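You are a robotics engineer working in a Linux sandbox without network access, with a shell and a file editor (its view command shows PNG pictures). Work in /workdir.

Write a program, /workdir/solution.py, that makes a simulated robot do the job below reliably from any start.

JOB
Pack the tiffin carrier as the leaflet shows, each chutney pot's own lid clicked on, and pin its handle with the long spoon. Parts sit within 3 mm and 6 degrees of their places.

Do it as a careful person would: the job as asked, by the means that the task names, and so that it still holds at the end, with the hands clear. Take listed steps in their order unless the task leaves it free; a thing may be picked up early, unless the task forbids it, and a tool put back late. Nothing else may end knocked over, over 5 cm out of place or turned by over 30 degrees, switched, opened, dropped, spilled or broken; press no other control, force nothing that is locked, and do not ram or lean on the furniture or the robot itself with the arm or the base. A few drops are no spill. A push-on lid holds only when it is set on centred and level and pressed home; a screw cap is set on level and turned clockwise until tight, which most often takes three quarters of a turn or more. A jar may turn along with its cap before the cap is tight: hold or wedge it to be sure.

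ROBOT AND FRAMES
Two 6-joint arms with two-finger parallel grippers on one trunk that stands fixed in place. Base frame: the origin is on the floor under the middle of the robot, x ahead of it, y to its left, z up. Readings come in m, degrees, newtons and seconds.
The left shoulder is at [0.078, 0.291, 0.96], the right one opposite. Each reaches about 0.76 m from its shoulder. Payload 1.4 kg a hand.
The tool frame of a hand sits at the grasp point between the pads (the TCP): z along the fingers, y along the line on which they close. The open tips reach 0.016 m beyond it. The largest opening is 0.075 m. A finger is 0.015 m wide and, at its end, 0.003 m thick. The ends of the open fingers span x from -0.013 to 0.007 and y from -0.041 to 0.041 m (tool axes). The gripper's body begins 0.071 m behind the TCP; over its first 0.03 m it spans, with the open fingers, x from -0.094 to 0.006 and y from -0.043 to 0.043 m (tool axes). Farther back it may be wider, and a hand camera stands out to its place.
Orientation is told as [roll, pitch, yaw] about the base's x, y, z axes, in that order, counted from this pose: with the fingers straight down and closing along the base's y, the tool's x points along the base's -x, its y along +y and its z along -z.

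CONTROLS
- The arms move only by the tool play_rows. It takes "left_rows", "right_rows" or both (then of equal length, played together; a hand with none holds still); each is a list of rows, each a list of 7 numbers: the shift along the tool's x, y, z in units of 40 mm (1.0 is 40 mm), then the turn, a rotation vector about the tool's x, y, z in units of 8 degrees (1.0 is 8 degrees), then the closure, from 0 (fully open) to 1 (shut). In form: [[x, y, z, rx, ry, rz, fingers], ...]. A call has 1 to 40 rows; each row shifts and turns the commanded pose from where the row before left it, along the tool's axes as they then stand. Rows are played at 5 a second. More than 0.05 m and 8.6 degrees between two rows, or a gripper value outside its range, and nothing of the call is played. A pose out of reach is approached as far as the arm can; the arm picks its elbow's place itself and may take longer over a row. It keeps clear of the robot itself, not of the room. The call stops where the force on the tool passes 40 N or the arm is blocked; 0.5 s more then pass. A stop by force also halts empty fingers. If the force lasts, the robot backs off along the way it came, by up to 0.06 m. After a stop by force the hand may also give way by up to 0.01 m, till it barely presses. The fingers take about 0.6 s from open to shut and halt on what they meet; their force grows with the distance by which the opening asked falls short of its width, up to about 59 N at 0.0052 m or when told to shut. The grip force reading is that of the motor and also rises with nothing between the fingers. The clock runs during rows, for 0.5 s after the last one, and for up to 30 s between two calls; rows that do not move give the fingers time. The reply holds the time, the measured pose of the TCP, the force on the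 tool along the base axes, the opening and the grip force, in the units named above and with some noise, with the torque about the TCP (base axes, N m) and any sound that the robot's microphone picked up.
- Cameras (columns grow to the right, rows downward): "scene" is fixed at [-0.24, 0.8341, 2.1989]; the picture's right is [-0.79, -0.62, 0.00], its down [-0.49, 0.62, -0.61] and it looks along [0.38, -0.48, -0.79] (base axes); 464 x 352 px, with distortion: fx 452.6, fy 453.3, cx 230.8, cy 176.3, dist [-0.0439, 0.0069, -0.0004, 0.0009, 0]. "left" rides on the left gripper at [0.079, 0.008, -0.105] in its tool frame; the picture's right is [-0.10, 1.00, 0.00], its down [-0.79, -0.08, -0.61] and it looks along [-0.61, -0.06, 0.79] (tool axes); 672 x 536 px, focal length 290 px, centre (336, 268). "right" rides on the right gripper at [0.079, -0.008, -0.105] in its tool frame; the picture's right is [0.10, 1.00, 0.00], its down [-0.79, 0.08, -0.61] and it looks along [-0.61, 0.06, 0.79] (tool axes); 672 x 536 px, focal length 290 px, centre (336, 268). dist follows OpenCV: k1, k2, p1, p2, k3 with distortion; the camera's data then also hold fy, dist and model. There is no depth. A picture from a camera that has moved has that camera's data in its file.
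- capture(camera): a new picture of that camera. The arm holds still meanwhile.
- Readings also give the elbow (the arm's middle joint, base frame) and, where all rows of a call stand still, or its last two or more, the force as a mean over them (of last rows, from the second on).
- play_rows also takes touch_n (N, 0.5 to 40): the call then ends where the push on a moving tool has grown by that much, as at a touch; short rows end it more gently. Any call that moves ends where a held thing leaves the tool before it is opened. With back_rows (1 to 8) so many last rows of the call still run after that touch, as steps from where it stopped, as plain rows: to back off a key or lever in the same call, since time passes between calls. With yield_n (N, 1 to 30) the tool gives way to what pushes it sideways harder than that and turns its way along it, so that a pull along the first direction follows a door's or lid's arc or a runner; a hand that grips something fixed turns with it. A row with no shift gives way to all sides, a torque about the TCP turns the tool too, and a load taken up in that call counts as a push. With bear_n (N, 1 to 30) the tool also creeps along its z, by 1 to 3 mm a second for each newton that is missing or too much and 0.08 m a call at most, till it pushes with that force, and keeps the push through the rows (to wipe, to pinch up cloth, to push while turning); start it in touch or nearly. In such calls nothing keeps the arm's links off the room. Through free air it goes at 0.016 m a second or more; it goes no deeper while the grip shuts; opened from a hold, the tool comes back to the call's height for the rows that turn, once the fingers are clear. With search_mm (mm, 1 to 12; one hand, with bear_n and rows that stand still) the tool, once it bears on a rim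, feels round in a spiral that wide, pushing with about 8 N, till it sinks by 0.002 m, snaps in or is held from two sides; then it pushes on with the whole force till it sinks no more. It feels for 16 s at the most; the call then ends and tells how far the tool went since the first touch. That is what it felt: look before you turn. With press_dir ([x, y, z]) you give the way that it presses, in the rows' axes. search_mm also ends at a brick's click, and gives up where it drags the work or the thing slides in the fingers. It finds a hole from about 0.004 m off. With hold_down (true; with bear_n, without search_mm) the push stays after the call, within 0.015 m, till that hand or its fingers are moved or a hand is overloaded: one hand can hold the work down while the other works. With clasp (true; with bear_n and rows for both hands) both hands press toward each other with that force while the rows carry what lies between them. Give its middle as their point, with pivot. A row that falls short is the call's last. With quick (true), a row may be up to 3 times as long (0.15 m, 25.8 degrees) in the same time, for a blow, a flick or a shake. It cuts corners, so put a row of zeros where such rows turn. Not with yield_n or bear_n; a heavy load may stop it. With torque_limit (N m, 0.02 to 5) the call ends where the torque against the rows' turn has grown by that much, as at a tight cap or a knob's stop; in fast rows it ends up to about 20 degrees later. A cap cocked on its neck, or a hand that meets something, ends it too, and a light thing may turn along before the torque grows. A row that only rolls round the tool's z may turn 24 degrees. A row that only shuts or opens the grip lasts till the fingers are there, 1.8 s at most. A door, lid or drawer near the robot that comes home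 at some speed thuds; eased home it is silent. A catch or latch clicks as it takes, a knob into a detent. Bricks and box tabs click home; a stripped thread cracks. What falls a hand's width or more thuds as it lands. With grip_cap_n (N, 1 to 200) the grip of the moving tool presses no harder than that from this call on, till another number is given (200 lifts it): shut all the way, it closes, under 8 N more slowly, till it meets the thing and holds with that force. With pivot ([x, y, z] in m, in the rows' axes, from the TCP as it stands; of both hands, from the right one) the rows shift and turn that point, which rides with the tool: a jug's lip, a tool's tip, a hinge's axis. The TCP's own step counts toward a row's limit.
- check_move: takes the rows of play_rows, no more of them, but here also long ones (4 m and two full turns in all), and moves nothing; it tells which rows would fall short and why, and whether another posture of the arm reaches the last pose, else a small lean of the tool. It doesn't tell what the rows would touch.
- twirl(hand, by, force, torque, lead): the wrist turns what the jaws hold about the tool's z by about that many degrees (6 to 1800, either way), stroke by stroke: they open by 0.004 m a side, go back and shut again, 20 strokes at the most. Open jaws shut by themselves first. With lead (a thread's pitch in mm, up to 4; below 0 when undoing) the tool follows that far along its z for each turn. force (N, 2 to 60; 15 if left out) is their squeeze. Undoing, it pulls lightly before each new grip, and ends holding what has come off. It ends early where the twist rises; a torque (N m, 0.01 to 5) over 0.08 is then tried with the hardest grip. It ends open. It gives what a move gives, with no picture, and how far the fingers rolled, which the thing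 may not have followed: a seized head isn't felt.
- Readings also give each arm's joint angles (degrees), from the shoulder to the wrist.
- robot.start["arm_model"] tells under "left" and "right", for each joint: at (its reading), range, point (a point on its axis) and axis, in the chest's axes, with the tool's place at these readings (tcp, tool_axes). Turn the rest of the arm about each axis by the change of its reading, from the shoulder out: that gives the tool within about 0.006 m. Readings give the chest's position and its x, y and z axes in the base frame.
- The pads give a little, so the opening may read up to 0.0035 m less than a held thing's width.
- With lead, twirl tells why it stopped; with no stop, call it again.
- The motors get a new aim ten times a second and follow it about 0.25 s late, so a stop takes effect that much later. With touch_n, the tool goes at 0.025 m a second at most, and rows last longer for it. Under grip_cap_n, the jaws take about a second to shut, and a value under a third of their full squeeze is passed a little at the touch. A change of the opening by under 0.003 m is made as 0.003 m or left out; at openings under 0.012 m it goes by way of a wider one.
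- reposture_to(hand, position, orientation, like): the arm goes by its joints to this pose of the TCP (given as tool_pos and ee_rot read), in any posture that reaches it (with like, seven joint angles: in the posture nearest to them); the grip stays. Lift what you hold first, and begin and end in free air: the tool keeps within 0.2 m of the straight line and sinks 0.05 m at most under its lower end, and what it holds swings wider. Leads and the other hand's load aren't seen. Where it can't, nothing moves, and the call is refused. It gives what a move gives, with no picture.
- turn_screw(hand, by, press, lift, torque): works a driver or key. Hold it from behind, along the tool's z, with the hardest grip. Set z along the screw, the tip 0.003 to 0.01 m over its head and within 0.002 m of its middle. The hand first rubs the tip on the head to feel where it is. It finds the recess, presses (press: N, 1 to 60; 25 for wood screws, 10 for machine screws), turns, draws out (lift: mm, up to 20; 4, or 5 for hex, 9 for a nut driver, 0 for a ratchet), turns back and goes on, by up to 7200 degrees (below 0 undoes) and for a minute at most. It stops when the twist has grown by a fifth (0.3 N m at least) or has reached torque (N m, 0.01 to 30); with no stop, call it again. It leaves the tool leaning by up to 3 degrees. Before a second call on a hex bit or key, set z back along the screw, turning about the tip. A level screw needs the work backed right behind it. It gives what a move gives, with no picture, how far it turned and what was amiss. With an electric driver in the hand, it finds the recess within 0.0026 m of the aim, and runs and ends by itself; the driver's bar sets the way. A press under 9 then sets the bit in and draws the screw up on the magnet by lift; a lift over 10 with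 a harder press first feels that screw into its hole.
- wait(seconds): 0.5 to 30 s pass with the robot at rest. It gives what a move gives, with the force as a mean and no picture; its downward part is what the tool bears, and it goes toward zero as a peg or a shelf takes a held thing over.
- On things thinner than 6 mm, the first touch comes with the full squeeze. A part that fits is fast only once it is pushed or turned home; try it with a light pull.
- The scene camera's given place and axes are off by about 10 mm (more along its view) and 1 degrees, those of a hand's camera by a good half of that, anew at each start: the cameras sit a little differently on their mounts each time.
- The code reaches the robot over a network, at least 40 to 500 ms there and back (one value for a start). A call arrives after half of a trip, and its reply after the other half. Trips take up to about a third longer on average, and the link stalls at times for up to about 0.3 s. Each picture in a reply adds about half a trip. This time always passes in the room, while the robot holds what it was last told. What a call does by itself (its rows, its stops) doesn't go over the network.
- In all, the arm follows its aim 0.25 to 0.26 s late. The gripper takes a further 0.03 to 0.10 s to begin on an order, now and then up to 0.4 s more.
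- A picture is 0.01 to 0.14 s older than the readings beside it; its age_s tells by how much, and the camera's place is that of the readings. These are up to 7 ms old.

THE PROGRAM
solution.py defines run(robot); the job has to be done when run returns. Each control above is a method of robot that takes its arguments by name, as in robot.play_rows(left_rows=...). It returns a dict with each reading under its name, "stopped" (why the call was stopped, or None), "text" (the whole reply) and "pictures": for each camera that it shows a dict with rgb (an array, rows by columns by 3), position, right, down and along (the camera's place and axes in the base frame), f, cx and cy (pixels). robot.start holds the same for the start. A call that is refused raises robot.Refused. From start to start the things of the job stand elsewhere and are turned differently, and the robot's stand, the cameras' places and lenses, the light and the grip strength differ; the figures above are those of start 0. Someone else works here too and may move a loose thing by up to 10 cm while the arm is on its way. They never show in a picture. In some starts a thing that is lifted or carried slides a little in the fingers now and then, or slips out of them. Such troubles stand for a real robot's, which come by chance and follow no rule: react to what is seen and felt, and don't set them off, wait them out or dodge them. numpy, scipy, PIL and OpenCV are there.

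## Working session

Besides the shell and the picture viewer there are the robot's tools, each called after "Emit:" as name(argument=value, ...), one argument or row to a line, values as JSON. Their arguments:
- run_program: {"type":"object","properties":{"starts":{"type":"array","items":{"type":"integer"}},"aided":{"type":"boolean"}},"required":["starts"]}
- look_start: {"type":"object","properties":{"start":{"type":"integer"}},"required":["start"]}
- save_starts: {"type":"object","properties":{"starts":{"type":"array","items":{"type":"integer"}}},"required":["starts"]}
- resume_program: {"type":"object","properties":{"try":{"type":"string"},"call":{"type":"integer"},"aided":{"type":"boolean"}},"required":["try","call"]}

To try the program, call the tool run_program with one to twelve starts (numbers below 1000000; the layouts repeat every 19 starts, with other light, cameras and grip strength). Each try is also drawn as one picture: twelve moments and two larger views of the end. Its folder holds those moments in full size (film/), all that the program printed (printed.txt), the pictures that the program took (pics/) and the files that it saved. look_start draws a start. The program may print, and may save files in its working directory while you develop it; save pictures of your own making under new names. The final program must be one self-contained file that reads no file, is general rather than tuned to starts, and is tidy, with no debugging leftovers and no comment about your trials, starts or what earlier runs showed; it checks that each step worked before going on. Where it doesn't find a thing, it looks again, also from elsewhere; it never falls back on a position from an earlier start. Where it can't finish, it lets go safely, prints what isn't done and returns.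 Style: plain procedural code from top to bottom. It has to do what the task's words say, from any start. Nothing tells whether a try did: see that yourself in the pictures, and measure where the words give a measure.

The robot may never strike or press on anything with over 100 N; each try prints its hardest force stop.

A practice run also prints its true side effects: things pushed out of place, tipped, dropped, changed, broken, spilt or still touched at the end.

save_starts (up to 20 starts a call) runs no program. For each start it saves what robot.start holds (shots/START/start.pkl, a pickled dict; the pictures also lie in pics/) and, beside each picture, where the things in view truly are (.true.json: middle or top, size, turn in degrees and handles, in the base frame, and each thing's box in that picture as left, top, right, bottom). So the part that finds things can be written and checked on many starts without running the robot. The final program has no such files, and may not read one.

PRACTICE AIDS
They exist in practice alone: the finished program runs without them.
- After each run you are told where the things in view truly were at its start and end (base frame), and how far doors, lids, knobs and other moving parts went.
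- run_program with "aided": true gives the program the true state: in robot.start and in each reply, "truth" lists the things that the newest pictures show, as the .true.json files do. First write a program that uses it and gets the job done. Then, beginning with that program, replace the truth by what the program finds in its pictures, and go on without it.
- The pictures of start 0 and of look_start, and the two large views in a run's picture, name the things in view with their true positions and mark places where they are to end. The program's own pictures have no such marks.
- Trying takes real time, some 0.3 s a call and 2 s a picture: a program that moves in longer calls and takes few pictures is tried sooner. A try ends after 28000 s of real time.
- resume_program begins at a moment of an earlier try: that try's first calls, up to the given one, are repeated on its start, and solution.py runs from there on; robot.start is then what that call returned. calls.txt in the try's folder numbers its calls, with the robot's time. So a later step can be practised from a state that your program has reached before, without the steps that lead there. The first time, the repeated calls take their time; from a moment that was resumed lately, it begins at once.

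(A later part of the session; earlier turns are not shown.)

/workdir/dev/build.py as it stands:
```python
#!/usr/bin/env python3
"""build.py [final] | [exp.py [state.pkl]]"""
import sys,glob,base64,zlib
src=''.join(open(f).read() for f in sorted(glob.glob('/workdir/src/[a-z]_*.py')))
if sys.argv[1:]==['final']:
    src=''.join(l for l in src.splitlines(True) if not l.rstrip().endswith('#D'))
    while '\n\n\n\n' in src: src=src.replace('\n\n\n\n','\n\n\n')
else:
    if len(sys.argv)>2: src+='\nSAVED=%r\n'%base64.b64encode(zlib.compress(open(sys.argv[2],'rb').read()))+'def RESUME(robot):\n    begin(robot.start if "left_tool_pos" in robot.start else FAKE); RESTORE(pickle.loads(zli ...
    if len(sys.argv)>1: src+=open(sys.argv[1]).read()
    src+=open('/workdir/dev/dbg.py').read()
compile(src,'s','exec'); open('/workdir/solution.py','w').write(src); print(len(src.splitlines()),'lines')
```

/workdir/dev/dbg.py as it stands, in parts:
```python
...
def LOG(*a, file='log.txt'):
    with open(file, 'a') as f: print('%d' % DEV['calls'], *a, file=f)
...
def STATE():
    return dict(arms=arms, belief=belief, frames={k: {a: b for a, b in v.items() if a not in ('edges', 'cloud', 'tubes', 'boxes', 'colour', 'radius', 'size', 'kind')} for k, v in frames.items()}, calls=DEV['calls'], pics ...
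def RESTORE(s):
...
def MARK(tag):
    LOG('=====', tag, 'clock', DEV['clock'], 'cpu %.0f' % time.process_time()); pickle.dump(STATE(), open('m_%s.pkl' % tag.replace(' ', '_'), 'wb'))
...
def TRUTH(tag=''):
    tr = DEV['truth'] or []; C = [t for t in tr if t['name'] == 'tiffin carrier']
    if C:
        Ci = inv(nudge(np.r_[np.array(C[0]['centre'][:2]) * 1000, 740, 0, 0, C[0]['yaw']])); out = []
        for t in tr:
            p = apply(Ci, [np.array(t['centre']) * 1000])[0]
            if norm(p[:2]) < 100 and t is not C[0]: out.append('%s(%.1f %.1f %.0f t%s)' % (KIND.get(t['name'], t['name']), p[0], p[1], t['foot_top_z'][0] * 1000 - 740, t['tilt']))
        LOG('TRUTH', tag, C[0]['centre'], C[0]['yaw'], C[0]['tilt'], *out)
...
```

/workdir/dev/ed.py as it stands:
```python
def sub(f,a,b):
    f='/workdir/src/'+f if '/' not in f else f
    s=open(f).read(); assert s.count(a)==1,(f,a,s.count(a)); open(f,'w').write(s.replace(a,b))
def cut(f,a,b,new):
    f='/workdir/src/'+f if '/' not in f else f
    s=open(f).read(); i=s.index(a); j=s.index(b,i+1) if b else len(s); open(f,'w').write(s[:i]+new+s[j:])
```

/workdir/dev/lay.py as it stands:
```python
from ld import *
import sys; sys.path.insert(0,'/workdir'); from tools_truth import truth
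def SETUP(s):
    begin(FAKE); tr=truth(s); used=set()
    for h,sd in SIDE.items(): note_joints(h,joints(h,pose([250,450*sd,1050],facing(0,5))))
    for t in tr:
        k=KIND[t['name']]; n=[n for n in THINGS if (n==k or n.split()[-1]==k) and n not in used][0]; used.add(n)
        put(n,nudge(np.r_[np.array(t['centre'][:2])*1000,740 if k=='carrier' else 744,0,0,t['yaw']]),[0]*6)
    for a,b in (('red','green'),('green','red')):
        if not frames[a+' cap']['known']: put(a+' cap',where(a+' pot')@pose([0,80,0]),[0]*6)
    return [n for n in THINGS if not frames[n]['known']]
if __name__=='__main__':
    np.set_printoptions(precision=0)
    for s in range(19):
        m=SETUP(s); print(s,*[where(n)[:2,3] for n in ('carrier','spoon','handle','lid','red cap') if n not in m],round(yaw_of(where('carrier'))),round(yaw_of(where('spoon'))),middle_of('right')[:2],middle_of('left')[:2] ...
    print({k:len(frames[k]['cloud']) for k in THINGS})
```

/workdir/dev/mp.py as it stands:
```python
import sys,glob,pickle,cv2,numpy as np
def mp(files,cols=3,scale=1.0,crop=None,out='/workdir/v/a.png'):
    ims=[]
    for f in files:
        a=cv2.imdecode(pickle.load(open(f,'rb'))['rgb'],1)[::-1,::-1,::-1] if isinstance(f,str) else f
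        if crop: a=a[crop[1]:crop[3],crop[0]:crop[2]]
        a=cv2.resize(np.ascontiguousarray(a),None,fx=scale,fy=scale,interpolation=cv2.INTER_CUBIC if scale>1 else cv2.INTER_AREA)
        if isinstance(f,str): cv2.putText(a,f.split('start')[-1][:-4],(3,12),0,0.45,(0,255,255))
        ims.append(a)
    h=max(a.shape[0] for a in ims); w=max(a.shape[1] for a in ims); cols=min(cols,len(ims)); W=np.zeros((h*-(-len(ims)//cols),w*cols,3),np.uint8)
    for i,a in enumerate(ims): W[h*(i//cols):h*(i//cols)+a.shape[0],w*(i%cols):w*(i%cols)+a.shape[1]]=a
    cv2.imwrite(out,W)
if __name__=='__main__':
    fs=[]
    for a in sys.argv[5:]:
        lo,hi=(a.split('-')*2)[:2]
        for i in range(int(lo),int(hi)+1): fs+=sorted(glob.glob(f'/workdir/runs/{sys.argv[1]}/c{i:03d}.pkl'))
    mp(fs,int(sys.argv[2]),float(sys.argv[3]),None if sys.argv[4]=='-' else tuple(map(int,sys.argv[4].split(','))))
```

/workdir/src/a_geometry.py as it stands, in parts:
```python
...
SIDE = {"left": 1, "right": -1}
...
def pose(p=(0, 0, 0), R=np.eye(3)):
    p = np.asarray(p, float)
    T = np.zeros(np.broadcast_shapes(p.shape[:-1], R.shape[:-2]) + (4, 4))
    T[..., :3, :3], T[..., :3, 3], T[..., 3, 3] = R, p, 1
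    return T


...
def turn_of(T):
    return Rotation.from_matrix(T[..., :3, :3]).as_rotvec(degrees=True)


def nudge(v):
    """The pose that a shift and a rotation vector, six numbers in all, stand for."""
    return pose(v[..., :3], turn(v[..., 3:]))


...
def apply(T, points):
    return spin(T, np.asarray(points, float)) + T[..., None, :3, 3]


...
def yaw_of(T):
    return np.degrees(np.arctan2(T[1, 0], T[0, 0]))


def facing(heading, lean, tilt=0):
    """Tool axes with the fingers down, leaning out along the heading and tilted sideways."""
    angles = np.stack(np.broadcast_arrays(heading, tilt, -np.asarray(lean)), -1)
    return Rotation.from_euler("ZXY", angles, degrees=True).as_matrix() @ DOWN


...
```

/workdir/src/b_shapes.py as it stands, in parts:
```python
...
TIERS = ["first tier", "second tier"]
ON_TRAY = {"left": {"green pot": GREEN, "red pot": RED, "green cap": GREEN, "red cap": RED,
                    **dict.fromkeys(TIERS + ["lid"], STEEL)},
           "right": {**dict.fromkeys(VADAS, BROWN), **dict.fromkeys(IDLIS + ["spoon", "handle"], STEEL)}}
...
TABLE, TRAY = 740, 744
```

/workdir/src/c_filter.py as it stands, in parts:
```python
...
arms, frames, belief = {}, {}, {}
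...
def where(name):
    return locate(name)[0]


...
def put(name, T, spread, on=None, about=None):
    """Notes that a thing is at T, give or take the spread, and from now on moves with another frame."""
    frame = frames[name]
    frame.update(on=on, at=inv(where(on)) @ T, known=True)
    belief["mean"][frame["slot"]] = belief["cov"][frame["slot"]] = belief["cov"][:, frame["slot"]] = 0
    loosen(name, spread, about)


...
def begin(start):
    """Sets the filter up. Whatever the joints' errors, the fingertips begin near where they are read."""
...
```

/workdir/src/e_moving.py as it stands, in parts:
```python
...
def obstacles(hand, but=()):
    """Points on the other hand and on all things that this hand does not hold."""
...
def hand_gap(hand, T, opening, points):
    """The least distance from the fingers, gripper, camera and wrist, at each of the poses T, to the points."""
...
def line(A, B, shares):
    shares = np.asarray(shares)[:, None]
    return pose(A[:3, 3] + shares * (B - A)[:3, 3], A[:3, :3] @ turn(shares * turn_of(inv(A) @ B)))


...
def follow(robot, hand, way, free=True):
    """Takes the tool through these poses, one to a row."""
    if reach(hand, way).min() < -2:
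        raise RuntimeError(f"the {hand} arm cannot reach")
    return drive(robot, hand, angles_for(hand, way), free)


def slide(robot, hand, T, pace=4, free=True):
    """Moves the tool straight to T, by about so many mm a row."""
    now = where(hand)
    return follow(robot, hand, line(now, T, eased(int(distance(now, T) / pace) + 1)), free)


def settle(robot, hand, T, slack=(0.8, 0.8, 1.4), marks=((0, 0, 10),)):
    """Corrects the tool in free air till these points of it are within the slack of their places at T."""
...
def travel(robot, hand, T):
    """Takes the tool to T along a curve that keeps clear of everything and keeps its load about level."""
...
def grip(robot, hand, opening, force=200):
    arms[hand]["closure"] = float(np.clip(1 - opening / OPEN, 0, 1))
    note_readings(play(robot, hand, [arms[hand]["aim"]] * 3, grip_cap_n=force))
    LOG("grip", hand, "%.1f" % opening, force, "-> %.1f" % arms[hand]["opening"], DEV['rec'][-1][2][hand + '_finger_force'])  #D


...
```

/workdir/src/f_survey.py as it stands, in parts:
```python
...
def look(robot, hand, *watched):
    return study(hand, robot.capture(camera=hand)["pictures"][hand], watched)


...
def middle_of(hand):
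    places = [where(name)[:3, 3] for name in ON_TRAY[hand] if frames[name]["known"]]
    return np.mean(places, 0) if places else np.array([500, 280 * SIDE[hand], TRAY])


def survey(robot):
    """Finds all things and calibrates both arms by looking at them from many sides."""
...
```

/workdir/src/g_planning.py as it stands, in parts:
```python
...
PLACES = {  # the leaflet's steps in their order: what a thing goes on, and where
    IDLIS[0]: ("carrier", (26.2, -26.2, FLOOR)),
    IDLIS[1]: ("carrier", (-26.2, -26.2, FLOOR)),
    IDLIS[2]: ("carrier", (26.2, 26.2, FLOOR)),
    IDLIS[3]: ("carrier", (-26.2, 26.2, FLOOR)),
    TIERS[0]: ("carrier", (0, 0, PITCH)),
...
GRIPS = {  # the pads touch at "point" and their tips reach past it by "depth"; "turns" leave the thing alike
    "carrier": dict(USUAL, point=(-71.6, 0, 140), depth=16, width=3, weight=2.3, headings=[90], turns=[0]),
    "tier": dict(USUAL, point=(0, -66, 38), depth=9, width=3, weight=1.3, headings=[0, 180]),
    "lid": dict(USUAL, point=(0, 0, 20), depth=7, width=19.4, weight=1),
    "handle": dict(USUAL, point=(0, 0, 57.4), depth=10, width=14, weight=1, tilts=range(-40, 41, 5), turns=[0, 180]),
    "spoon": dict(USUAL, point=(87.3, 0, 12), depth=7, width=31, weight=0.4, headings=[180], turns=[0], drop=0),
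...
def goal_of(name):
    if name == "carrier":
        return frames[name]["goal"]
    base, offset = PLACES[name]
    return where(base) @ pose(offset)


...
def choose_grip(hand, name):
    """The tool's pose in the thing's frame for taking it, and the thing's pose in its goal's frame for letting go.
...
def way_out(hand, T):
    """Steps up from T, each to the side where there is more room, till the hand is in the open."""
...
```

```bash
cd /workdir/dev; ls ../src
cat > ../src/h_job.py <<'EOF'
# ---------------------------------------------------------------- taking and placing


def watch(robot, hand, name):
    """Takes a picture to learn where the thing and the carrier are now."""
    share = look(robot, hand, name, "carrier")["shares"].get(name)
    if share is not None and share < 0.4:
        raise RuntimeError(f"the {name} is not where it was")


def take(robot, hand, name, hold):
    """Grips a thing with the tool at this pose of its frame, and lifts it into the open."""
    arm, style = arms[hand], GRIPS[frames[name]["kind"]]
    room = hand_gap(hand, (where(name) @ hold)[None], style["width"], obstacles(hand, [name]))[0]
    grip(robot, hand, style["width"] + np.clip(room, 4, 18))
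    way = inv(where(name)) @ way_out(hand, where(name) @ hold)
    travel(robot, hand, where(name) @ way[-1])
    watch(robot, hand, name)
    follow(robot, hand, where(name) @ way[:3:-1])
    if room < 12:
        watch(robot, hand, name)
        settle(robot, hand, where(name) @ way[3], (1, 1, 3))
    slide(robot, hand, where(name) @ hold)
    watch(robot, hand, name)
    settle(robot, hand, where(name) @ hold, (1.1, 1.1, 1.1))
    grip(robot, hand, 0, style["force"])
    if not -5 < arm["opening"] - style["width"] < 4:
        raise RuntimeError(f"the fingers missed the {name}")
    centring = pose(-apply(inv(where(hand)) @ where(name), [style["point"]])[0, 1] * where(hand)[:3, 1])
    put(name, centring @ where(name), [1.5, 0.4, 1, 1.5, 2, 3], hand, where(hand) @ pose(10 * Z))
    arm.update(holds=name, bears=np.degrees(style["weight"]) * 0 + style["weight"])
    follow(robot, hand, where(hand) @ inv(hold) @ way[1:])
    watch(robot, hand, name)
    LOG("in hand", name, (inv(where(hand)) @ where(name) @ hold)[:3, 3], turn_of(inv(where(hand)) @ where(name) @ hold))  #D


def let_go(robot, hand):
    """Opens the fingers as far as there is room and draws the hand up into the open."""
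    arm, name = arms[hand], arms[hand]["holds"]
    width = GRIPS[frames[name]["kind"]]["width"]
    room = hand_gap(hand, where(hand)[None], width, obstacles(hand))[0]
    grip(robot, hand, width + np.clip(room, 3, 14))
    arm.update(holds=None, bears=0)
    goal = goal_of(name)
    off = inv(goal) @ where(name)
    put(name, goal @ nudge(np.r_[off[:2, 3], 0, 0, 0, yaw_of(off)]), [2, 2, 0.5, 0.5, 0.5, 2], PLACES[name][0] if name in PLACES else None)
    follow(robot, hand, way_out(hand, where(hand))[1:])


def place(robot, hand, name, release):
    """Brings what the hand holds to this pose of its goal's frame."""
    def tool(T=pose()):
        return goal_of(name) @ T @ release @ inv(where(name)) @ where(hand)

    if name in TIERS + ["lid"]:
        way = line(pose(7 * Z), pose([0, -55, 16]), np.linspace(0, 1, 14))
        way = np.r_[way[:3], way, pose(np.outer(np.arange(6, 30, 6), Z)) @ way[-1]]
    else:
        way = inv(goal_of(name)) @ way_out(hand, tool()) @ inv(tool()) @ goal_of(name)
    travel(robot, hand, tool(way[-1]))
    watch(robot, hand, name)
    TRUTH("top " + name); LOG("  mine", (inv(where("carrier")) @ where(name))[:3, 3])  #D
    follow(robot, hand, tool(way[:2:-1]))
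    watch(robot, hand, name)
    TRUTH("near " + name); LOG("  mine", (inv(where("carrier")) @ where(name))[:3, 3])  #D
    slide(robot, hand, tool(), 3)
    settle(robot, hand, tool(), marks=[(inv(where(hand)) @ where(name))[:3, 3]])
    watch(robot, hand, name)  #D
    TRUTH("at " + name); LOG("  mine", (inv(where("carrier")) @ where(name))[:3, 3])  #D


def rest(robot, hand):
    travel(robot, hand, pose([330, 350 * SIDE[hand], 950], facing(0, 5)))


def do_step(robot, name):
    hand = "right" if name in ON_TRAY["right"] else "left"
    other = "left" if hand == "right" else "right"
    if abs(where(other)[1, 3]) < 300:
        rest(robot, other)
    hold, release = choose_grip(hand, name)
    take(robot, hand, name, hold)
    place(robot, hand, name, release)
    let_go(robot, hand)
    watch(robot, hand, name)
    TRUTH("done " + name); LOG("  mine", *[(inv(where("carrier")) @ where(n))[:3, 3].round(1) for n in PLACES if frames[n]["on"]])  #D
    MARK(name)  #D


def run(robot):
    begin(robot.start)
    survey(robot)
    gap = (middle_of("right") + middle_of("left"))[1] / 2 + 15
    frames["carrier"]["goal"] = nudge(np.array([middle_of("right")[0] - 88, np.clip(0, gap - 25, gap + 25), TABLE, 0, 0, -80]))
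    MARK("surveyed")  #D
    for name in ["carrier", *PLACES][:8]:
        do_step(robot, name)
EOF
sed -i 's/bears=np.degrees(style\["weight"\]) \* 0 + style/bears=style/' ../src/h_job.py
python3 - <<'EOF'
from ed import *
sub('/workdir/dev/dbg.py',"'colour', 'radius')","'colour', 'radius', 'size', 'kind')")
EOF
python3 build.py
```

```text
a_geometry.py
b_shapes.py
c_filter.py
d_seeing.py
e_moving.py
f_survey.py
g_planning.py
1032 lines
```

Emit:
run_program(
  starts=[0,15],
  aided=true,
)

```text
start 0: the program ran to its end; ended at 143 s after 75 calls; force stops 0; side effects: tc idli1 is still touched; picture: runs/013_start0/film.png
truly, at the start (base frame, m): tiffin carrier middle [0.554, 0.008, 0.826], turned -104.0 degrees; idli middle [0.449, -0.188, 0.753], turned -88.0 degrees; idli middle [0.452, -0.264, 0.753], turned -88.0 degrees; idli middle [0.455, -0.34, 0.753], turned -88.0 degrees; idli middle [0.458, -0.416, 0.753], turned -88.0 degrees; steel tier middle [0.426, 0.367, 0.767], turned -88.0 degrees; steel tier middle [0.592, 0.372, 0.767], turned -88.0 degrees; mint chutney pot middle [0.553, 0.253, 0.757], turned -88.0 degrees; tomato chutney pot middle [0.555, 0.177, 0.757], turned -88.0 degrees; vada middle [0.535, -0.204, 0.754], turned -88.0 degrees; vada middle [0.539, -0.299, 0.754], turned -88.0 degrees; vada middle [0.543, -0.394, 0.754], turned -88.0 degrees; tiffin lid middle [0.43, 0.211, 0.757], turned -88.0 degrees; carrying handle middle [0.631, -0.295, 0.777], turned -88.0 degrees; long tiffin spoon middle [0.387, -0.304, 0.754], turned -88.0 degrees; green pot lid middle [0.633, 0.255, 0.749], turned -88.0 degrees
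truly, at the end (base frame, m): tiffin carrier middle [0.397, -0.005, 0.826], turned -78.0 degrees; idli middle [0.449, -0.188, 0.753], turned -88.0 degrees; idli middle [0.366, -0.033, 0.835], turned 29.0 degrees; idli middle [0.455, -0.34, 0.753], turned -88.0 degrees; steel tier middle [0.426, 0.367, 0.767], turned -88.0 degrees; steel tier middle [0.592, 0.372, 0.767], turned -88.0 degrees; mint chutney pot middle [0.553, 0.253, 0.757], turned -88.0 degrees; tomato chutney pot middle [0.555, 0.177, 0.757], turned -88.0 degrees; vada middle [0.535, -0.204, 0.754], turned -88.0 degrees; vada middle [0.539, -0.299, 0.754], turned -88.0 degrees; tiffin lid middle [0.43, 0.211, 0.757], turned -88.0 degrees; carrying handle middle [0.631, -0.295, 0.777], turned -88.0 degrees; long tiffin spoon middle [0.387, -0.304, 0.754], turned -88.0 degrees; green pot lid middle [0.633, 0.255, 0.749], turned -88.0 degrees; red pot lid middle [0.635, 0.179, 0.749], turned -88.0 degrees; brown tray middle [0.512, 0.292, 0.747], turned -88.0 degrees
Traceback (most recent call last):
  File "solution.py", line 1030, in run
    try: _run(REC(robot))
         ~~~~^^^^^^^^^^^^
  File "solution.py", line 971, in run
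    do_step(robot, name)
    ~~~~~~~^^^^^^^^^^^^^
  File "solution.py", line 957, in do_step
    place(robot, hand, name, release)
    ~~~~~^^^^^^^^^^^^^^^^^^^^^^^^^^^^
  File "solution.py", line 937, in place
    follow(robot, hand, tool(way[:2:-1]))
    ~~~~~~^^^^^^^^^^^^^^^^^^^^^^^^^^^^^^^
  File "solution.py", line 626, in follow
    raise RuntimeError(f"the {hand} arm cannot reach")
RuntimeError: the right arm cannot reach

real 134 cpu 22 pics 47

start 15: the program ran to its end; ended at 309 s after 158 calls; force stops 0; side effects: tc tier1 is still touched; picture: runs/013_start15/film.png
truly, at the start (base frame, m): tiffin carrier middle [0.518, -0.098, 0.826], turned -85.0 degrees; idli middle [0.401, -0.246, 0.753], turned -91.0 degrees; idli middle [0.401, -0.322, 0.753], turned -91.0 degrees; idli middle [0.4, -0.398, 0.753], turned -91.0 degrees; idli middle [0.399, -0.474, 0.753], turned -91.0 degrees; steel tier middle [0.385, 0.253, 0.767], turned -93.0 degrees; steel tier middle [0.551, 0.245, 0.767], turned -93.0 degrees; mint chutney pot middle [0.503, 0.129, 0.757], turned -93.0 degrees; tomato chutney pot middle [0.5, 0.053, 0.757], turned -93.0 degrees; vada middle [0.487, -0.266, 0.754], turned -91.0 degrees; vada middle [0.486, -0.361, 0.754], turned -91.0 degrees; vada middle [0.485, -0.456, 0.754], turned -91.0 degrees; tiffin lid middle [0.378, 0.097, 0.757], turned -93.0 degrees; carrying handle middle [0.578, -0.361, 0.777], turned -91.0 degrees; long tiffin spoon middle [0.333, -0.358, 0.754], turned -91.0 degrees; green pot lid middle [0.583, 0.126, 0.749], turned -93.0 degrees
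truly, at the end (base frame, m): tiffin carrier middle [0.391, -0.064, 0.826], turned -79.0 degrees; idli middle [0.368, -0.098, 0.753], turned -55.0 degrees; idli middle [0.358, -0.042, 0.753], turned 150.0 degrees; idli middle [0.408, -0.044, 0.753], turned -80.0 degrees; idli middle [0.417, -0.089, 0.753], turned -12.0 degrees; steel tier middle [0.388, 0.254, 0.802], turned -92.0 degrees; steel tier middle [0.551, 0.245, 0.767], turned -93.0 degrees; mint chutney pot middle [0.503, 0.129, 0.757], turned -93.0 degrees; tomato chutney pot middle [0.5, 0.053, 0.757], turned -93.0 degrees; vada middle [0.487, -0.266, 0.754], turned -91.0 degrees; vada middle [0.486, -0.361, 0.754], turned -91.0 degrees; vada middle [0.486, -0.456, 0.754], turned -91.0 degrees; tiffin lid middle [0.378, 0.097, 0.757], turned -93.0 degrees; carrying handle middle [0.578, -0.361, 0.777], turned -91.0 degrees; long tiffin spoon middle [0.333, -0.358, 0.754], turned -91.0 degrees; green pot lid middle [0.583, 0.126, 0.749], turned -93.0 degrees
Traceback (most recent call last):
  File "solution.py", line 1030, in run
    try: _run(REC(robot))
         ~~~~^^^^^^^^^^^^
  File "solution.py", line 971, in run
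    do_step(robot, name)
    ~~~~~~~^^^^^^^^^^^^^
  File "solution.py", line 956, in do_step
    take(robot, hand, name, hold)
    ~~~~^^^^^^^^^^^^^^^^^^^^^^^^^
  File "solution.py", line 907, in take
    watch(robot, hand, name)
    ~~~~~^^^^^^^^^^^^^^^^^^^
  File "solution.py", line 882, in watch
    raise RuntimeError(f"the {name} is not where it was")
RuntimeError: the first tier is not where it was

real 307 cpu 40 pics 74
```

```bash
cd /workdir; sed -n '/surveyed/,$p' runs/013_start0/log.txt | cut -c1-200 | head -120
```

```text
38 ===== surveyed clock 69.3 cpu 15
38 grip plan carrier left style/turn,tilt/gap,spare x2 [90.  30.   0.   0.   0.  50.  29.4 50.  43.2]
39 grip left 21.0 200 -> 20.6 0.1
39 way 15 [-1.5  0.  70. ] -0.0 [ 9  9  9  9  9  9  9  9  9  9 10 10 10 11 14]
39 travel left [562.73  78.09 949.34] attempts 0 spare 1.0 ends [50.   14.22] len 385
41 pic 37 left car:0.78:1.0:3 reca:0.92:1.7:2 grca:0.94:0.5:2 seva:0.8:0.8:1
44 pic 38 left car:0.72:1.1:2 repo:0.85:1.2:3 reca:0.93:1.2:2 grca:0.96:0.4:2 seva:0.78:0.7:1
46 settle left 2 [0.22 0.03 0.36] [-0.09 -0.05  0.04]
47 grip left 0.0 200 -> 2.8 59.2
49 pic 39 left car:0.75:0.3:24 reca:0.92:1.5:3 grca:0.94:0.1:2 seva:0.81:1.1:2
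49 in hand carrier [ 0.18 -0.01  0.19] [-0.09 -0.28  0.01]
49 way 8 [ 0.  0. 35.] -0.0 [-12  -7  -2   3   8  13  18  23]
49 travel left [377.34  70.31 916.  ] attempts 0 spare 2.0 ends [50.  22.5] len 236
51 pic 40 left car:0.75:1.1:1 lid:0.77:3.3:5 seid:0.86:2.1:2 repo:0.86:0.6:2 grpo:0.84:0.6:2 seti:0.74:0.7:4 seva:0.79:1.1:1
51 TRUTH top carrier [0.396, -0.004, 0.861] -79.0 0
51   mine [0. 0. 0.]
53 pic 41 left car:0.76:0.6:1 lid:0.82:0.6:5 seid:0.85:1.1:2 repo:0.85:0.2:2 grpo:0.84:0.2:2 seti:0.74:0.3:4 seva:0.78:0.7:1 reca:0.93:0.2:1
53 TRUTH near carrier [0.397, -0.005, 0.842] -78.0 1
53   mine [ 0.  0. -0.]
56 settle left 2 [ 0.42 -0.52 -0.51] [-0.04  0.02  0.04]
57 pic 42 left car:0.76:0.2:1 lid:0.81:1.5:5 seid:0.88:1.4:2 repo:0.81:0.5:2 grpo:0.83:0.3:2 seti:0.74:0.4:4 seva:0.77:0.9:1 reca:0.91:0.1:1
57 TRUTH at carrier [0.397, -0.005, 0.827] -78.0 0
57   mine [0. 0. 0.]
58 grip left 17.0 200 -> 16.8 0.1
58 way 14 [ 0. -3. 65.] -0.0 [ 3  4  4  4  4  4  6  7  7  8  8  9 12 16]
60   MOVED carrier 0.7231318903705946
60 pic 43 left car:0.78:1.7:21 lid:0.86:0.9:5 seid:0.92:1.1:2 repo:0.87:0.6:2 grpo:0.85:0.2:1 seva:0.85:0.3:1
60 TRUTH done carrier [0.397, -0.005, 0.826] -78.0 0
60   mine
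60 ===== carrier clock 107.4 cpu 18
60 travel left [330. 350. 950.] attempts 1 spare 0.1 ends [15.92 50.  ] len 327
61 grip plan first idli right style/turn,tilt/gap,spare x2 [  0.   -5.    0.  116.   -7.   25.4  34.6   5.5  12.9]
62 grip right 64.0 200 -> 64.0 0.0
62 way 8 [ 0.  0. 35.] -0.0 [-6 -1  4  9 10 14 19 24]
62 travel right [ 437.86 -261.95  799.57] attempts 0 spare 5.6 ends [50.   23.59] len 480
64 pic 44 right rig:0.81:0.4:1 seid:0.94:2.2:4 fiid:0.92:0.6:3 seva:0.71:1.2:3 spo:0.62:1.8:2 fiva:0.77:1.3:2 thid:0.88:0.7:2 han:0.69:1.1:1 foid:0.77:0.8:2
67 pic 45 right rig:0.79:0.3:1 seid:0.95:2.0:4 fiid:0.9:0.8:3 seva:0.59:0.9:3 spo:0.62:0.9:2 fiva:0.77:0.5:2 thid:0.82:0.4:2 han:0.62:0.6:1
69 settle right 2 [ 0.63 -0.37 -0.29] [-0.01 -0.19 -0.16]
70 grip right 0.0 4 -> 43.0 5.2
72   MOVED first idli 0.8662170637699909
72 pic 46 right fiid:0.94:1.0:19 seid:0.93:0.8:4 seva:0.69:0.4:3 spo:0.66:1.7:2 fiva:0.77:1.3:2 thid:0.85:0.7:2 han:0.68:1.2:1 foid:0.64:0.7:2
72 in hand first idli [-0.3   0.43  3.34] [ 1.33 -4.15  0.04]
72 way 17 [-7.5  4.5 80. ] -6.0 [-10  -5   0   5   5   5   6   7   8   8  10  10  11  12  12  14  15]
72 travel right [362.31 -24.23 851.06] attempts 149 spare -5.0 ends [19.15 15.11] len 821
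75 pic 47 right car:0.51:2.1:4 fiid:0.92:1.0:7 seid:0.82:0.9:2 spo:0.81:1.3:1 seva:0.67:2.3:1 lid:0.0:7.9:4
75 TRUTH top first idli [0.397, -0.005, 0.826] -78.0 0 idli(20.9 -36.1 82 t7)
75   mine [ 21.3  -35.56  86.07]
75 Traceback (most recent call last):
  File "solution.py", line 1030, in run
    try: _run(REC(robot))
         ~~~~^^^^^^^^^^^^
  File "solution.py", line 971, in run
    do_step(robot, name)
    ~~~~~~~^^^^^^^^^^^^^
  File "solution.py", line 957, in do_step
    place(robot, hand, name, release)
    ~~~~~^^^^^^^^^^^^^^^^^^^^^^^^^^^^
  File "solution.py", line 937, in place
    follow(robot, hand, tool(way[:2:-1]))
    ~~~~~~^^^^^^^^^^^^^^^^^^^^^^^^^^^^^^^
  File "solution.py", line 626, in follow
    raise RuntimeError(f"the {hand} arm cannot reach")
RuntimeError: the right arm cannot reach

75 ===== end clock 142.7 cpu 22
```

```bash
cd /workdir; sed -n '/= carrier/,$p' runs/013_start15/log.txt | grep -v " way \|  File\|^    " | cut -c1-170 | head -130; tail -22 runs/013_start0/moves.txt | cut -c1-250; cd dev; python3 -c "
from mp import *
mp([cv2.imread('/workdir/runs/013_start0/o%03d.jpg'%i) for i in (45,46,47)]+[cv2.imread('/workdir/runs/013_start15/o%03d.jpg'%i) for i in (70,73,74)],3)"
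```

```text
56 ===== carrier clock 102.6 cpu 18
56 travel left [330. 350. 950.] attempts 1 spare 1.0 ends [17.74 50.  ] len 406
57 grip plan first idli right style/turn,tilt/gap,spare x2 [  0.   -5.    0.  116.   -7.   24.7  32.7   5.5  28.1]
58 grip right 64.0 200 -> 64.0 0.0
58 travel right [ 400.82 -247.55  799.62] attempts 0 spare 5.7 ends [50.   23.69] len 195
60 pic 44 right rig:0.84:0.4:1 car:0.66:3.2:3 fiid:0.95:0.9:3 seid:0.94:0.7:3 fiva:0.87:0.7:2 foid:0.91:0.6:2 seva:0.86:0.4:2 thva:0.89:0.6:2 han:0.67:0.6:1 reca:0.9:0.7:
63 pic 45 right rig:0.82:0.4:1 car:0.65:1.4:2 fiid:0.94:1.2:3 seid:0.93:0.5:3 fiva:0.82:0.4:2 foid:0.88:1.2:2 seva:0.81:0.8:2 han:0.81:1.1:1 reca:0.81:0.7:2
64 settle right 1 [0.43 0.74 0.2 ] [ 0.11  0.02 -0.06]
65 grip right 0.0 4 -> 43.2 5.4
67   MOVED first idli 0.8345319303643453
67 pic 46 right car:0.71:2.8:2 fiid:0.94:1.4:18 seid:0.93:0.8:3 fiva:0.85:0.6:2 foid:0.91:0.9:2 seva:0.87:0.1:2 thva:0.87:0.1:2 han:0.73:0.4:1 reca:0.88:0.5:2
67 in hand first idli [0.64 0.24 5.8 ] [-0.32 -6.83  0.44]
67 travel right [372.51 -87.75 848.2 ] attempts 149 spare -1.0 ends [17.7  14.38] len 399
69 pic 47 right car:0.55:4.6:3 fiid:0.89:0.2:6 lid:0.79:2.1:5 seid:0.88:0.7:2 fiva:0.85:0.6:1 fiti:0.67:1.4:4
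69 TRUTH top first idli [0.391, -0.064, 0.826] -79.0 0 idli(21.3 -26.6 79 t11)
69   mine [ 21.55 -24.23  80.55]
71 pic 48 right car:0.75:2.4:2 fiid:0.74:0.9:5 lid:0.86:1.5:6 spo:0.36:2.1:1
71 TRUTH near first idli [0.391, -0.064, 0.826] -79.0 0 idli(26.0 -28.5 21 t10)
71   mine [ 26.63 -26.1   21.8 ]
72 settle right 0 [-0.   -0.05  0.36] [-0.   -0.    0.11]
73   MOVED first idli 0.7087105056171106
73 pic 49 right car:0.74:3.2:2 fiid:0.87:0.8:18 lid:0.87:0.9:6 spo:0.4:0.8:1
73 TRUTH at first idli [0.391, -0.064, 0.826] -79.0 0 idli(27.0 -28.7 7 t10)
73   mine [ 26.72 -25.34   5.64]
74 grip right 54.0 200 -> 54.2 0.0
76 pic 50 right rig:0.85:0.3:1 car:0.69:2.6:2 fiid:0.7:2.0:4 lid:0.86:1.4:5 repo:0.85:0.3:2 fiva:0.89:0.3:1 seid:0.93:0.6:1 reca:0.96:0.2:2 fiti:0.72:0.8:4 han:0.69:0.9:0
76 TRUTH done first idli [0.391, -0.064, 0.826] -79.0 0 idli(29.0 -29.1 4 t0)
76   mine [ 29.3 -29.5   3.1]
76 ===== first idli clock 140.9 cpu 23
76 grip plan second idli right style/turn,tilt/gap,spare x2 [ 0.   5.   0.  24.  -7.  39.1 45.6  3.6 24.5]
77 grip right 64.0 200 -> 64.2 0.1
77 travel right [ 397.77 -324.54  799.66] attempts 127 spare 1.0 ends [10.97 23.11] len 637
79 pic 51 right rig:0.84:0.2:0 car:0.71:1.2:1 foid:0.96:1.3:4 seid:0.95:0.5:2 seva:0.72:0.5:2 fiva:0.88:0.5:2 han:0.66:1.0:1 spo:0.41:3.5:1
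82 pic 52 right rig:0.83:0.2:0 foid:0.94:0.8:5 seid:0.93:0.6:3 seva:0.71:1.0:3 han:0.71:0.6:1 spo:0.29:2.6:1
82 settle right 0 [-0.09  0.07  0.45] [-0.11 -0.1  -0.05]
83 grip right 0.0 4 -> 43.1 4.9
85   MOVED second idli 0.8902728703820721
85 pic 53 right seid:0.95:0.8:18 foid:0.97:1.1:4 seva:0.72:0.4:2 han:0.69:0.7:1 spo:0.34:0.6:1
85 in hand second idli [-1.95  0.24  1.04] [ 0.19 -2.92 -0.13]
85 travel right [358.54 -36.33 853.98] attempts 149 spare -0.4 ends [21.45 14.53] len 913
88   MOVED carrier 0.5694826470958262
88 pic 54 right car:0.62:3.0:23 seid:0.76:0.4:7 lid:0.78:3.2:8 repo:0.86:1.4:3 reca:0.88:1.5:2 fiva:0.76:1.1:1
88 TRUTH top second idli [0.391, -0.064, 0.826] -79.0 0 idli(29.0 -29.1 4 t0) idli(-30.8 -27.6 89 t7)
88   mine [-28.94 -28.57  91.12]
90 pic 55 right car:0.62:2.2:2 seid:0.77:0.5:6 lid:0.88:1.4:9 repo:0.73:2.0:3
90 TRUTH near second idli [0.391, -0.064, 0.826] -79.0 0 idli(29.0 -29.1 4 t0) idli(-27.7 -27.2 21 t8)
90   mine [-24.94 -27.21  21.87]
92 settle right 1 [-0.55  0.12 -0.84] [0.08 0.06 0.13]
93   MOVED second idli 0.6460158267814349
93 pic 56 right car:0.61:2.1:2 seid:0.71:0.6:18 lid:0.81:1.3:10 fiid:0.72:1.4:2 repo:0.74:1.4:3
93 TRUTH at second idli [0.391, -0.064, 0.826] -79.0 0 idli(29.0 -29.1 4 t0) idli(-28.5 -26.0 5 t7)
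93   mine [-24.7  -26.19   4.56]
94 grip right 49.0 200 -> 49.1 0.0
96 pic 57 right rig:0.78:0.5:0 car:0.64:3.4:2 lid:0.87:0.3:7 seid:0.65:2.0:4 fiid:0.76:0.3:1 repo:0.88:0.8:2 reca:0.88:1.3:2 fiva:0.49:0.7:1
96 TRUTH done second idli [0.391, -0.064, 0.826] -79.0 0 idli(29.0 -29.1 4 t0) idli(-27.9 -28.2 4 t0)
96   mine [ 29.4 -29.2   3.2] [-27.6 -28.7   3.1]
96 ===== second idli clock 186.7 cpu 28
96 grip plan third idli right style/turn,tilt/gap,spare x2 [ 0.  40.   0.  72.  -7.  28.9 49.   4.8 57.9]
97 grip right 64.0 200 -> 64.1 0.0
97 travel right [ 394.87 -466.8   795.74] attempts 41 spare 0.1 ends [13.95 14.71] len 989
100 pic 58 right rig:0.87:0.3:0 foid:0.77:3.1:7 thid:0.75:1.9:3 thva:0.76:1.3:3
103 pic 59 right rig:0.84:0.3:0 foid:0.64:0.7:7 thid:0.61:0.9:3 thva:0.73:0.7:3
106 settle right 3 [-0.24  0.02  1.1 ] [-0.09  0.31  0.18]
107 grip right 0.0 4 -> 43.9 3.1
109 pic 60 right foid:0.83:1.7:6 thid:0.86:0.5:6 thva:0.74:1.3:3
109 in hand third idli [0.82 0.01 0.52] [ 0.09 -0.26 -0.63]
109 travel right [410.68 -80.89 840.13] attempts 21 spare 1.0 ends [23.44 14.56] len 726
112   MOVED third idli 0.6735949109771583
112 pic 61 right car:0.66:3.1:4 thid:0.85:1.0:18 seid:0.76:1.9:3 fiid:0.62:2.4:2 repo:0.83:0.2:2 fiva:0.79:1.5:2 grpo:0.86:0.6:2 reca:0.89:1.0:2 seva:0.75:0.8:1 grca:0.87
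112 TRUTH top third idli [0.391, -0.064, 0.826] -79.0 0 idli(29.0 -29.1 4 t0) idli(-27.9 -28.2 4 t0) idli(22.0 24.2 78 t7)
112   mine [24.09 28.01 80.52]
114 pic 62 right car:0.64:1.1:3 seid:0.81:2.2:3 fiid:0.71:0.3:2 thid:0.85:0.7:7 repo:0.74:0.3:2 fiva:0.82:1.3:2 reca:0.0:0.3:2 seva:0.81:0.6:1 grca:0.87:0.7:2 han:0.73:0.
114 TRUTH near third idli [0.391, -0.064, 0.826] -79.0 0 idli(29.0 -29.1 4 t0) idli(-27.9 -28.2 4 t0) idli(27.1 24.3 18 t8)
114   mine [28.38 28.36 21.18]
116 settle right 1 [ 0.09  0.39 -0.6 ] [ 0.06  0.11 -0.03]
117   MOVED carrier 0.4744393244434792
117   MOVED third idli 0.6070286674639731
117 pic 63 right car:0.52:2.4:37 thid:0.73:1.6:18 repo:0.0:1.5:3 fiva:0.83:1.0:2 seva:0.77:0.4:1 han:0.73:1.5:1 spo:0.56:2.0:1
117 TRUTH at third idli [0.391, -0.064, 0.826] -79.0 0 idli(29.0 -29.1 4 t0) idli(-27.9 -28.2 4 t0) idli(25.8 22.5 3 t9)
117   mine [29.12 30.45  4.64]
118 grip right 51.0 200 -> 50.8 0.1
120 pic 64 right rig:0.88:0.2:0 car:0.69:3.4:3 seid:0.88:0.7:2 fiid:0.79:0.7:2 thid:0.5:1.3:5 repo:0.84:1.0:2 fiva:0.85:0.5:2 grpo:0.8:0.3:2 reca:0.92:0.7:2 grca:0.83:0.8
120 TRUTH done third idli [0.391, -0.064, 0.826] -79.0 0 idli(29.0 -29.1 4 t0) idli(-27.9 -28.2 4 t0) idli(26.6 21.3 4 t0)
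120   mine [ 28.9 -29.1   3.8] [-28.  -28.7   4. ] [28.9 28.1  3.1]
120 ===== third idli clock 233.7 cpu 32
120 grip plan fourth idli right style/turn,tilt/gap,spare x2 [  0.   35.    0.  136.    7.   49.2  50.6   2.7  62. ]
121 grip right 64.0 200 -> 63.8 0.0
121 travel right [ 391.1  -404.82  796.64] attempts 75 spare 0.1 ends [ 8.75 15.01] len 769
123 pic 65 right rig:0.82:0.2:0 car:0.66:2.8:2 foid:0.91:1.9:4 thva:0.82:1.0:3 seva:0.76:0.4:2 fiva:0.84:0.6:1 han:0.62:1.4:1
126 pic 66 right rig:0.84:0.2:0 car:0.71:1.1:1 foid:0.72:1.6:4 thva:0.63:1.6:3 seva:0.77:1.1:2 fiva:0.93:0.3:1 han:0.73:1.5:1
126 settle right 0 [0.07 0.21 0.41] [ 0.04 -0.09  0.02]
127 grip right 0.0 4 -> 42.6 4.0
129   MOVED fourth idli 0.721746146422261
129 pic 67 right car:0.68:0.9:1 foid:0.83:2.0:19 thva:0.78:0.4:3 seva:0.81:0.2:2 fiva:0.87:0.3:1 han:0.69:0.4:1
129 in hand fourth idli [-2.43  1.48  4.52] [ 0.9  -2.62 -1.92]
129 travel right [413.7  -40.27 847.45] attempts 149 spare -0.8 ends [23.14 14.84] len 742
132   MOVED fourth idli 0.5947530258655884
132 pic 68 right car:0.56:3.8:3 foid:0.74:1.6:19 thid:0.22:1.2:2 seid:0.6:0.4:2 lid:0.85:2.0:5 repo:0.68:0.4:2 reca:0.96:0.4:2 fiti:0.77:1.2:4
132 TRUTH top fourth idli [0.391, -0.064, 0.826] -79.0 0 idli(29.0 -29.1 4 t0) idli(-27.9 -28.2 4 t0) idli(-24.7 30.3 82 t9) idli(26.6 21.3 4 t0)
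132   mine [-35.29  37.72  81.48]
134   MOVED fourth idli 0.6712567446880914
134 pic 69 right car:0.63:2.0:3 fiid:0.78:1.5:2 thid:0.22:1.7:3 seid:0.76:1.2:2 foid:0.8:1.2:19 lid:0.81:0.2:5 repo:0.78:0.2:2 grpo:0.7:0.5:2 fiti:0.69:0.5:4
134 TRUTH near fourth idli [0.391, -0.064, 0.826] -79.0 0 idli(29.0 -29.1 4 t0) idli(-27.9 -28.2 4 t0) idli(-15.4 20.3 22 t13) idli(26.6 21.3 4 t0)
134   mine [-23.99  24.11  25.59]
143 settle right 8 [-0.24 -0.29 -0.42] [-0.05  0.04 -0.08]
144   MOVED fourth idli 0.6124315920885258
144 pic 70 right car:0.62:2.0:3 thid:0.22:1.1:3 seid:0.65:0.9:2 foid:0.85:1.3:19 repo:0.0:0.3:2 grpo:0.67:0.5:2 fiti:0.66:0.9:4
144 TRUTH at fourth idli [0.391, -0.064, 0.826] -79.0 0 idli(29.0 -29.1 4 t0) idli(-27.9 -28.2 4 t0) idli(-16.0 22.5 4 t10) idli(29.5 20.8 4 t0)
144   mine [-29.11  28.21   4.13]
145 grip right 49.0 200 -> 48.5 0.1
147   MOVED fourth idli 0.27903675527195865
147 pic 71 right rig:0.82:0.2:0 car:0.66:1.6:3 seid:0.74:0.4:1 thid:0.3:2.3:2 foid:0.76:2.6:13 lid:0.87:1.0:5 repo:0.87:0.6:2 reca:0.97:0.3:2 grpo:0.86:0.1:2 grca:0.89:0.
147 TRUTH done fourth idli [0.391, -0.064, 0.826] -79.0 0 idli(29.0 -29.1 4 t0) idli(-27.9 -28.2 4 t0) idli(-16.4 20.5 4 t0) idli(29.5 20.8 4 t0)
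147   mine [ 28.9 -29.1   4. ] [-28.  -28.6   4. ] [28.9 28.1  3.1] [-17.7  21.1   3.4]
147 ===== fourth idli clock 284.3 cpu 38
147 travel right [ 330. -350.  950.] attempts 24 spare 1.0 ends [12.79 50.  ] len 1156
149 grip plan first tier left style/turn,tilt/gap,spare x2 [ 180.    15.     0.  -160.     0.    50.    56.1   21.2   25.6]
150 grip left 21.0 200 -> 20.8 0.0
150 travel left [413.7  312.87 824.58] attempts 0 spare 1.0 ends [50.   14.22] len 205
152 pic 72 left fiti:0.69:1.4:8 seti:0.51:0.6:5 lid:0.7:1.4:5 grpo:0.78:0.6:2 repo:0.68:1.0:2 reca:0.92:0.2:1
155 pic 73 left car:0.6:1.7:1 fiti:0.71:0.8:9 lid:0.76:0.8:5 grpo:0.7:0.1:2 repo:0.72:0.5:2 reca:0.8:0.7:1
155 settle left 0 [ 0.35 -0.48 -0.41] [-0.07 -0.07 -0.04]
156 grip left 0.0 200 -> 2.9 57.1
158 pic 74 left fiti:0.05:0.9:14 seti:0.36:1.4:5 lid:0.27:1.8:5 grpo:0.0:1.7:2 grca:0.0:0.6:2 repo:0.45:0.1:2 reca:0.74:0.8:2
158 Traceback (most recent call last):
RuntimeError: the first tier is not where it was

158 ===== end clock 308.8 cpu 40
36 drive left 10 miss [ 0.02  0.03 -0.05  0.01 -0.2  -0.08] way [-1. -1.  1. -1. -1. -1.] sag [-0.02  0.11 -0.17  0.12  0.01 -0.02] ld [-0. -0. -0. -0.] err [ 0.   0.8 -0.3] F [ 0.9 -0.3  0.2] op 74.9 
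38 drive left 23 miss [ 0.03  0.15 -0.01  0.01  0.12  0.16] way [-1. -1.  1.  1.  1.  1.] sag [-0.01  0.12 -0.19  0.12 -0.04 -0.04] ld [-0. -0.  0.  0.] err [-0.1 -0.1  0.6] F [1.2 0.3 0.4] op 74.9 
40 drive left 19 miss [-0.15  0.01 -0.44  0.58 -0.2  -0.1 ] way [ 1.  1. -1. -1.  1.  1.] sag [-0.01  0.16 -0.19  0.12 -0.01 -0.  ] ld [-0. -0. -0.  0.] err [ 0.3 -1.2 -1.7] F [-1.3  0.2  0.3] op 20.6 
42 drive left 11 miss [ 0.04 -0.32  0.66 -0.82 -0.01 -0.27] way [-0.9 -0.9  1.  -1.  -0.4 -0. ] sag [-0.05  0.16 -0.31  0.33 -0.06 -0.03] ld [-0. -0. -0.  0.] err [-0.8  0.5 -0.1] F [ 0.8 -1.4 -0.1] op 20.6 
43 drive left 5 miss [-0.02 -0.06 -0.15  0.22  0.01 -0.09] way [ 0.   0.6  1.  -1.  -0.4 -1. ] sag [-0.04  0.08 -0.06 -0.02 -0.07 -0.09] ld [-0. -0. -0.  0.] err [-0.  -0.1 -1.3] F [ 0.3 -0.4 -0.3] op 20.6 
45 drive left 1 miss [-0.05  0.09  0.32 -0.23 -0.09 -0.1 ] way [-0.1  0.3 -1.   1.  -0.4 -0.5] sag [-0.04  0.07 -0.09  0.03 -0.07 -0.12] ld [-0. -0. -0.  0.] err [ 0.5 -0.2  2.2] F [-3.3  1.6 -0.6] op 20.6 
46 drive left 1 miss [ 0.04  0.06 -0.03  0.08  0.05 -0.04] way [-0.1  0.4  1.  -1.  -0.5 -0.5] sag [-0.05  0.09 -0.01 -0.03 -0.09 -0.14] ld [-0. -0. -0.  0.] err [0.2 0.  0.4] F [ 0.7 -1.  -1. ] op 20.6 
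48 drive left 14 miss [ 0.02 -0.19 -0.04 -0.05 -0.11  0.01] way [ 0.3  1.  -1.   1.   0.1  0.3] sag [-0.04  0.1  -0.02 -0.   -0.08 -0.15] ld [-0.89 -0.56 -1.26 -0.7 ] err [-0.   1.  -2.2] F [-3.9  1.9 -3.8] op 2.8 
50 drive left 16 miss [-0.09  0.01  0.02  0.01 -0.07  0.09] way [ 1. -1.  1. -1.  1.  1.] sag [-0.04  0.05 -0.03 -0.02 -0.1  -0.15] ld [-0.71 -0.58 -1.44 -0.07] err [-0.2 -0.3  0.2] F [ 0.4  0.6 -2.3] op 2.8 
52 drive left 5 miss [-0.01 -0.22  0.25 -0.3  -0.03  0.  ] way [ 0.3  1.   1.  -1.   0.9  0.9] sag [-0.06  0.06 -0.02 -0.02 -0.12 -0.12] ld [-0.71 -0.57 -1.45 -0.06] err [-0.2  0.2 -0.5] F [-0.1  0.1 -1.5] op 2.8 
54 drive left 5 miss [ 0.11 -0.29  0.37 -0.39  0.21  0.01] way [-0.   1.   1.  -1.  -0.3  0.4] sag [-0.06  0.    0.04 -0.09 -0.13 -0.12] ld [-0.71 -0.57 -1.45 -0.06] err [-0.4 -0.5 -0.6] F [ 0.4 -0.9 -1.8] op 2.8 
55 drive left 1 miss [ 0.06 -0.15  0.08  0.14 -0.04  0.04] way [ 0.1 -1.   1.  -1.   1.   0.1] sag [-0.03 -0.07  0.13 -0.19 -0.08 -0.12] ld [-0.71 -0.57 -1.44 -0.06] err [ 0.7 -0.3 -0.5] F [ 0.4 -1.7 -3.5] op 2.8 
56 drive left 1 miss [-0.02 -0.18  0.1   0.09  0.03 -0.04] way [ 0.1 -0.7  0.3  0.6 -0.2  0.2] sag [-0.02 -0.11  0.15 -0.15 -0.09 -0.11] ld [-0.71 -0.57 -1.44 -0.06] err [ 0.4 -0.4 -0.6] F [ 0.4 -0.6 -2. ] op 2.8 
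59 drive left 13 miss [-0.06  0.47 -0.7   0.52  0.19  0.17] way [ 0.2 -1.  -1.   1.   0.6  0.2] sag [-0.02 -0.15  0.18 -0.13 -0.08 -0.12] ld [-0. -0. -0.  0.] err [-0.9  0.9 -0.4] F [ 0.3  0.6 -1. ] op 16.8 
61 drive left 16 miss [-0.01  0.11 -0.28 -0.02 -0.28  0.12] way [-1.  1.  1.  1. -1. -1.] sag [-0.04 -0.01 -0.1   0.04 -0.03 -0.08] ld [-0. -0.  0.  0.] err [-1.6  0.7 -0.7] F [ 0.3 -0.2 -0.3] op 16.8 
63 drive right 23 miss [0.15 0.05 0.1  0.34 0.18 0.26] way [ 1.  1. -1. -1. -1.  1.] sag [-0.01  0.01 -0.02 -0.04 -0.02  0.  ] ld [-0. -0.  0. -0.] err [ 2.3 -0.7  1. ] F [-0.1 -0.9  0.6] op 64.0 
65 drive right 4 miss [-0.02  0.03 -0.42  0.36 -0.12 -0.23] way [ 1.  1.  1. -1.  1.  1.] sag [0.03 0.02 0.01 0.05 0.02 0.07] ld [-0. -0.  0. -0.] err [-0.7 -0.1 -1.3] F [0.4 0.  0.4] op 64.0 
66 drive right 5 miss [-0.01  0.03 -0.07 -0.05  0.06  0.03] way [-0.2  1.   1.  -1.  -0.6 -1. ] sag [ 0.02  0.03 -0.11  0.14 -0.01  0.01] ld [-0. -0.  0. -0.] err [-0.3  0.5  0.1] F [ 0.2 -0.1  0.2] op 64.0 
68 drive right 1 miss [ 0.05 -0.23  0.62 -0.68 -0.01  0.13] way [-0.   0.4 -0.7 -0.4  0.3  1. ] sag [ 0.02  0.04 -0.13  0.13  0.01  0.02] ld [-0. -0.  0. -0.] err [0.8 0.1 0.8] F [-1.3  0.4  0.7] op 64.0 
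69 drive right 1 miss [ 0.08  0.01 -0.14  0.26 -0.   -0.1 ] way [-0.1 -1.   1.  -1.   0.1  0.6] sag [ 0.04 -0.02  0.11 -0.14  0.01  0.05] ld [-0. -0.  0. -0.] err [ 0.6 -0.4 -0.3] F [ 0.7  0.6 -0.1] op 64.0 
71 drive right 7 miss [-0.   -0.2   0.23 -0.31 -0.03  0.02] way [-0. -1. -1.  1.  0. -0.] sag [ 0.06 -0.02  0.07 -0.08  0.01  0.02] ld [-0.06 -0.03  0.01 -0.07] err [-0.1 -0.  -0.3] F [-1.4 -0.5 -0.3] op 43.0 
74 drive right 53 miss [ 0.01  2.21 -4.29  2.92  0.18 -1.02] way [ 1.  1.  1.  1.  1. -1.] sag [ 0.06 -0.07  0.13 -0.16 -0.    0.03] ld [-0.06 -0.02  0.1   0.01] err [-1.7  0.2 -1.4] F [ 0.3  0.  -0.1] op 43.0 
```

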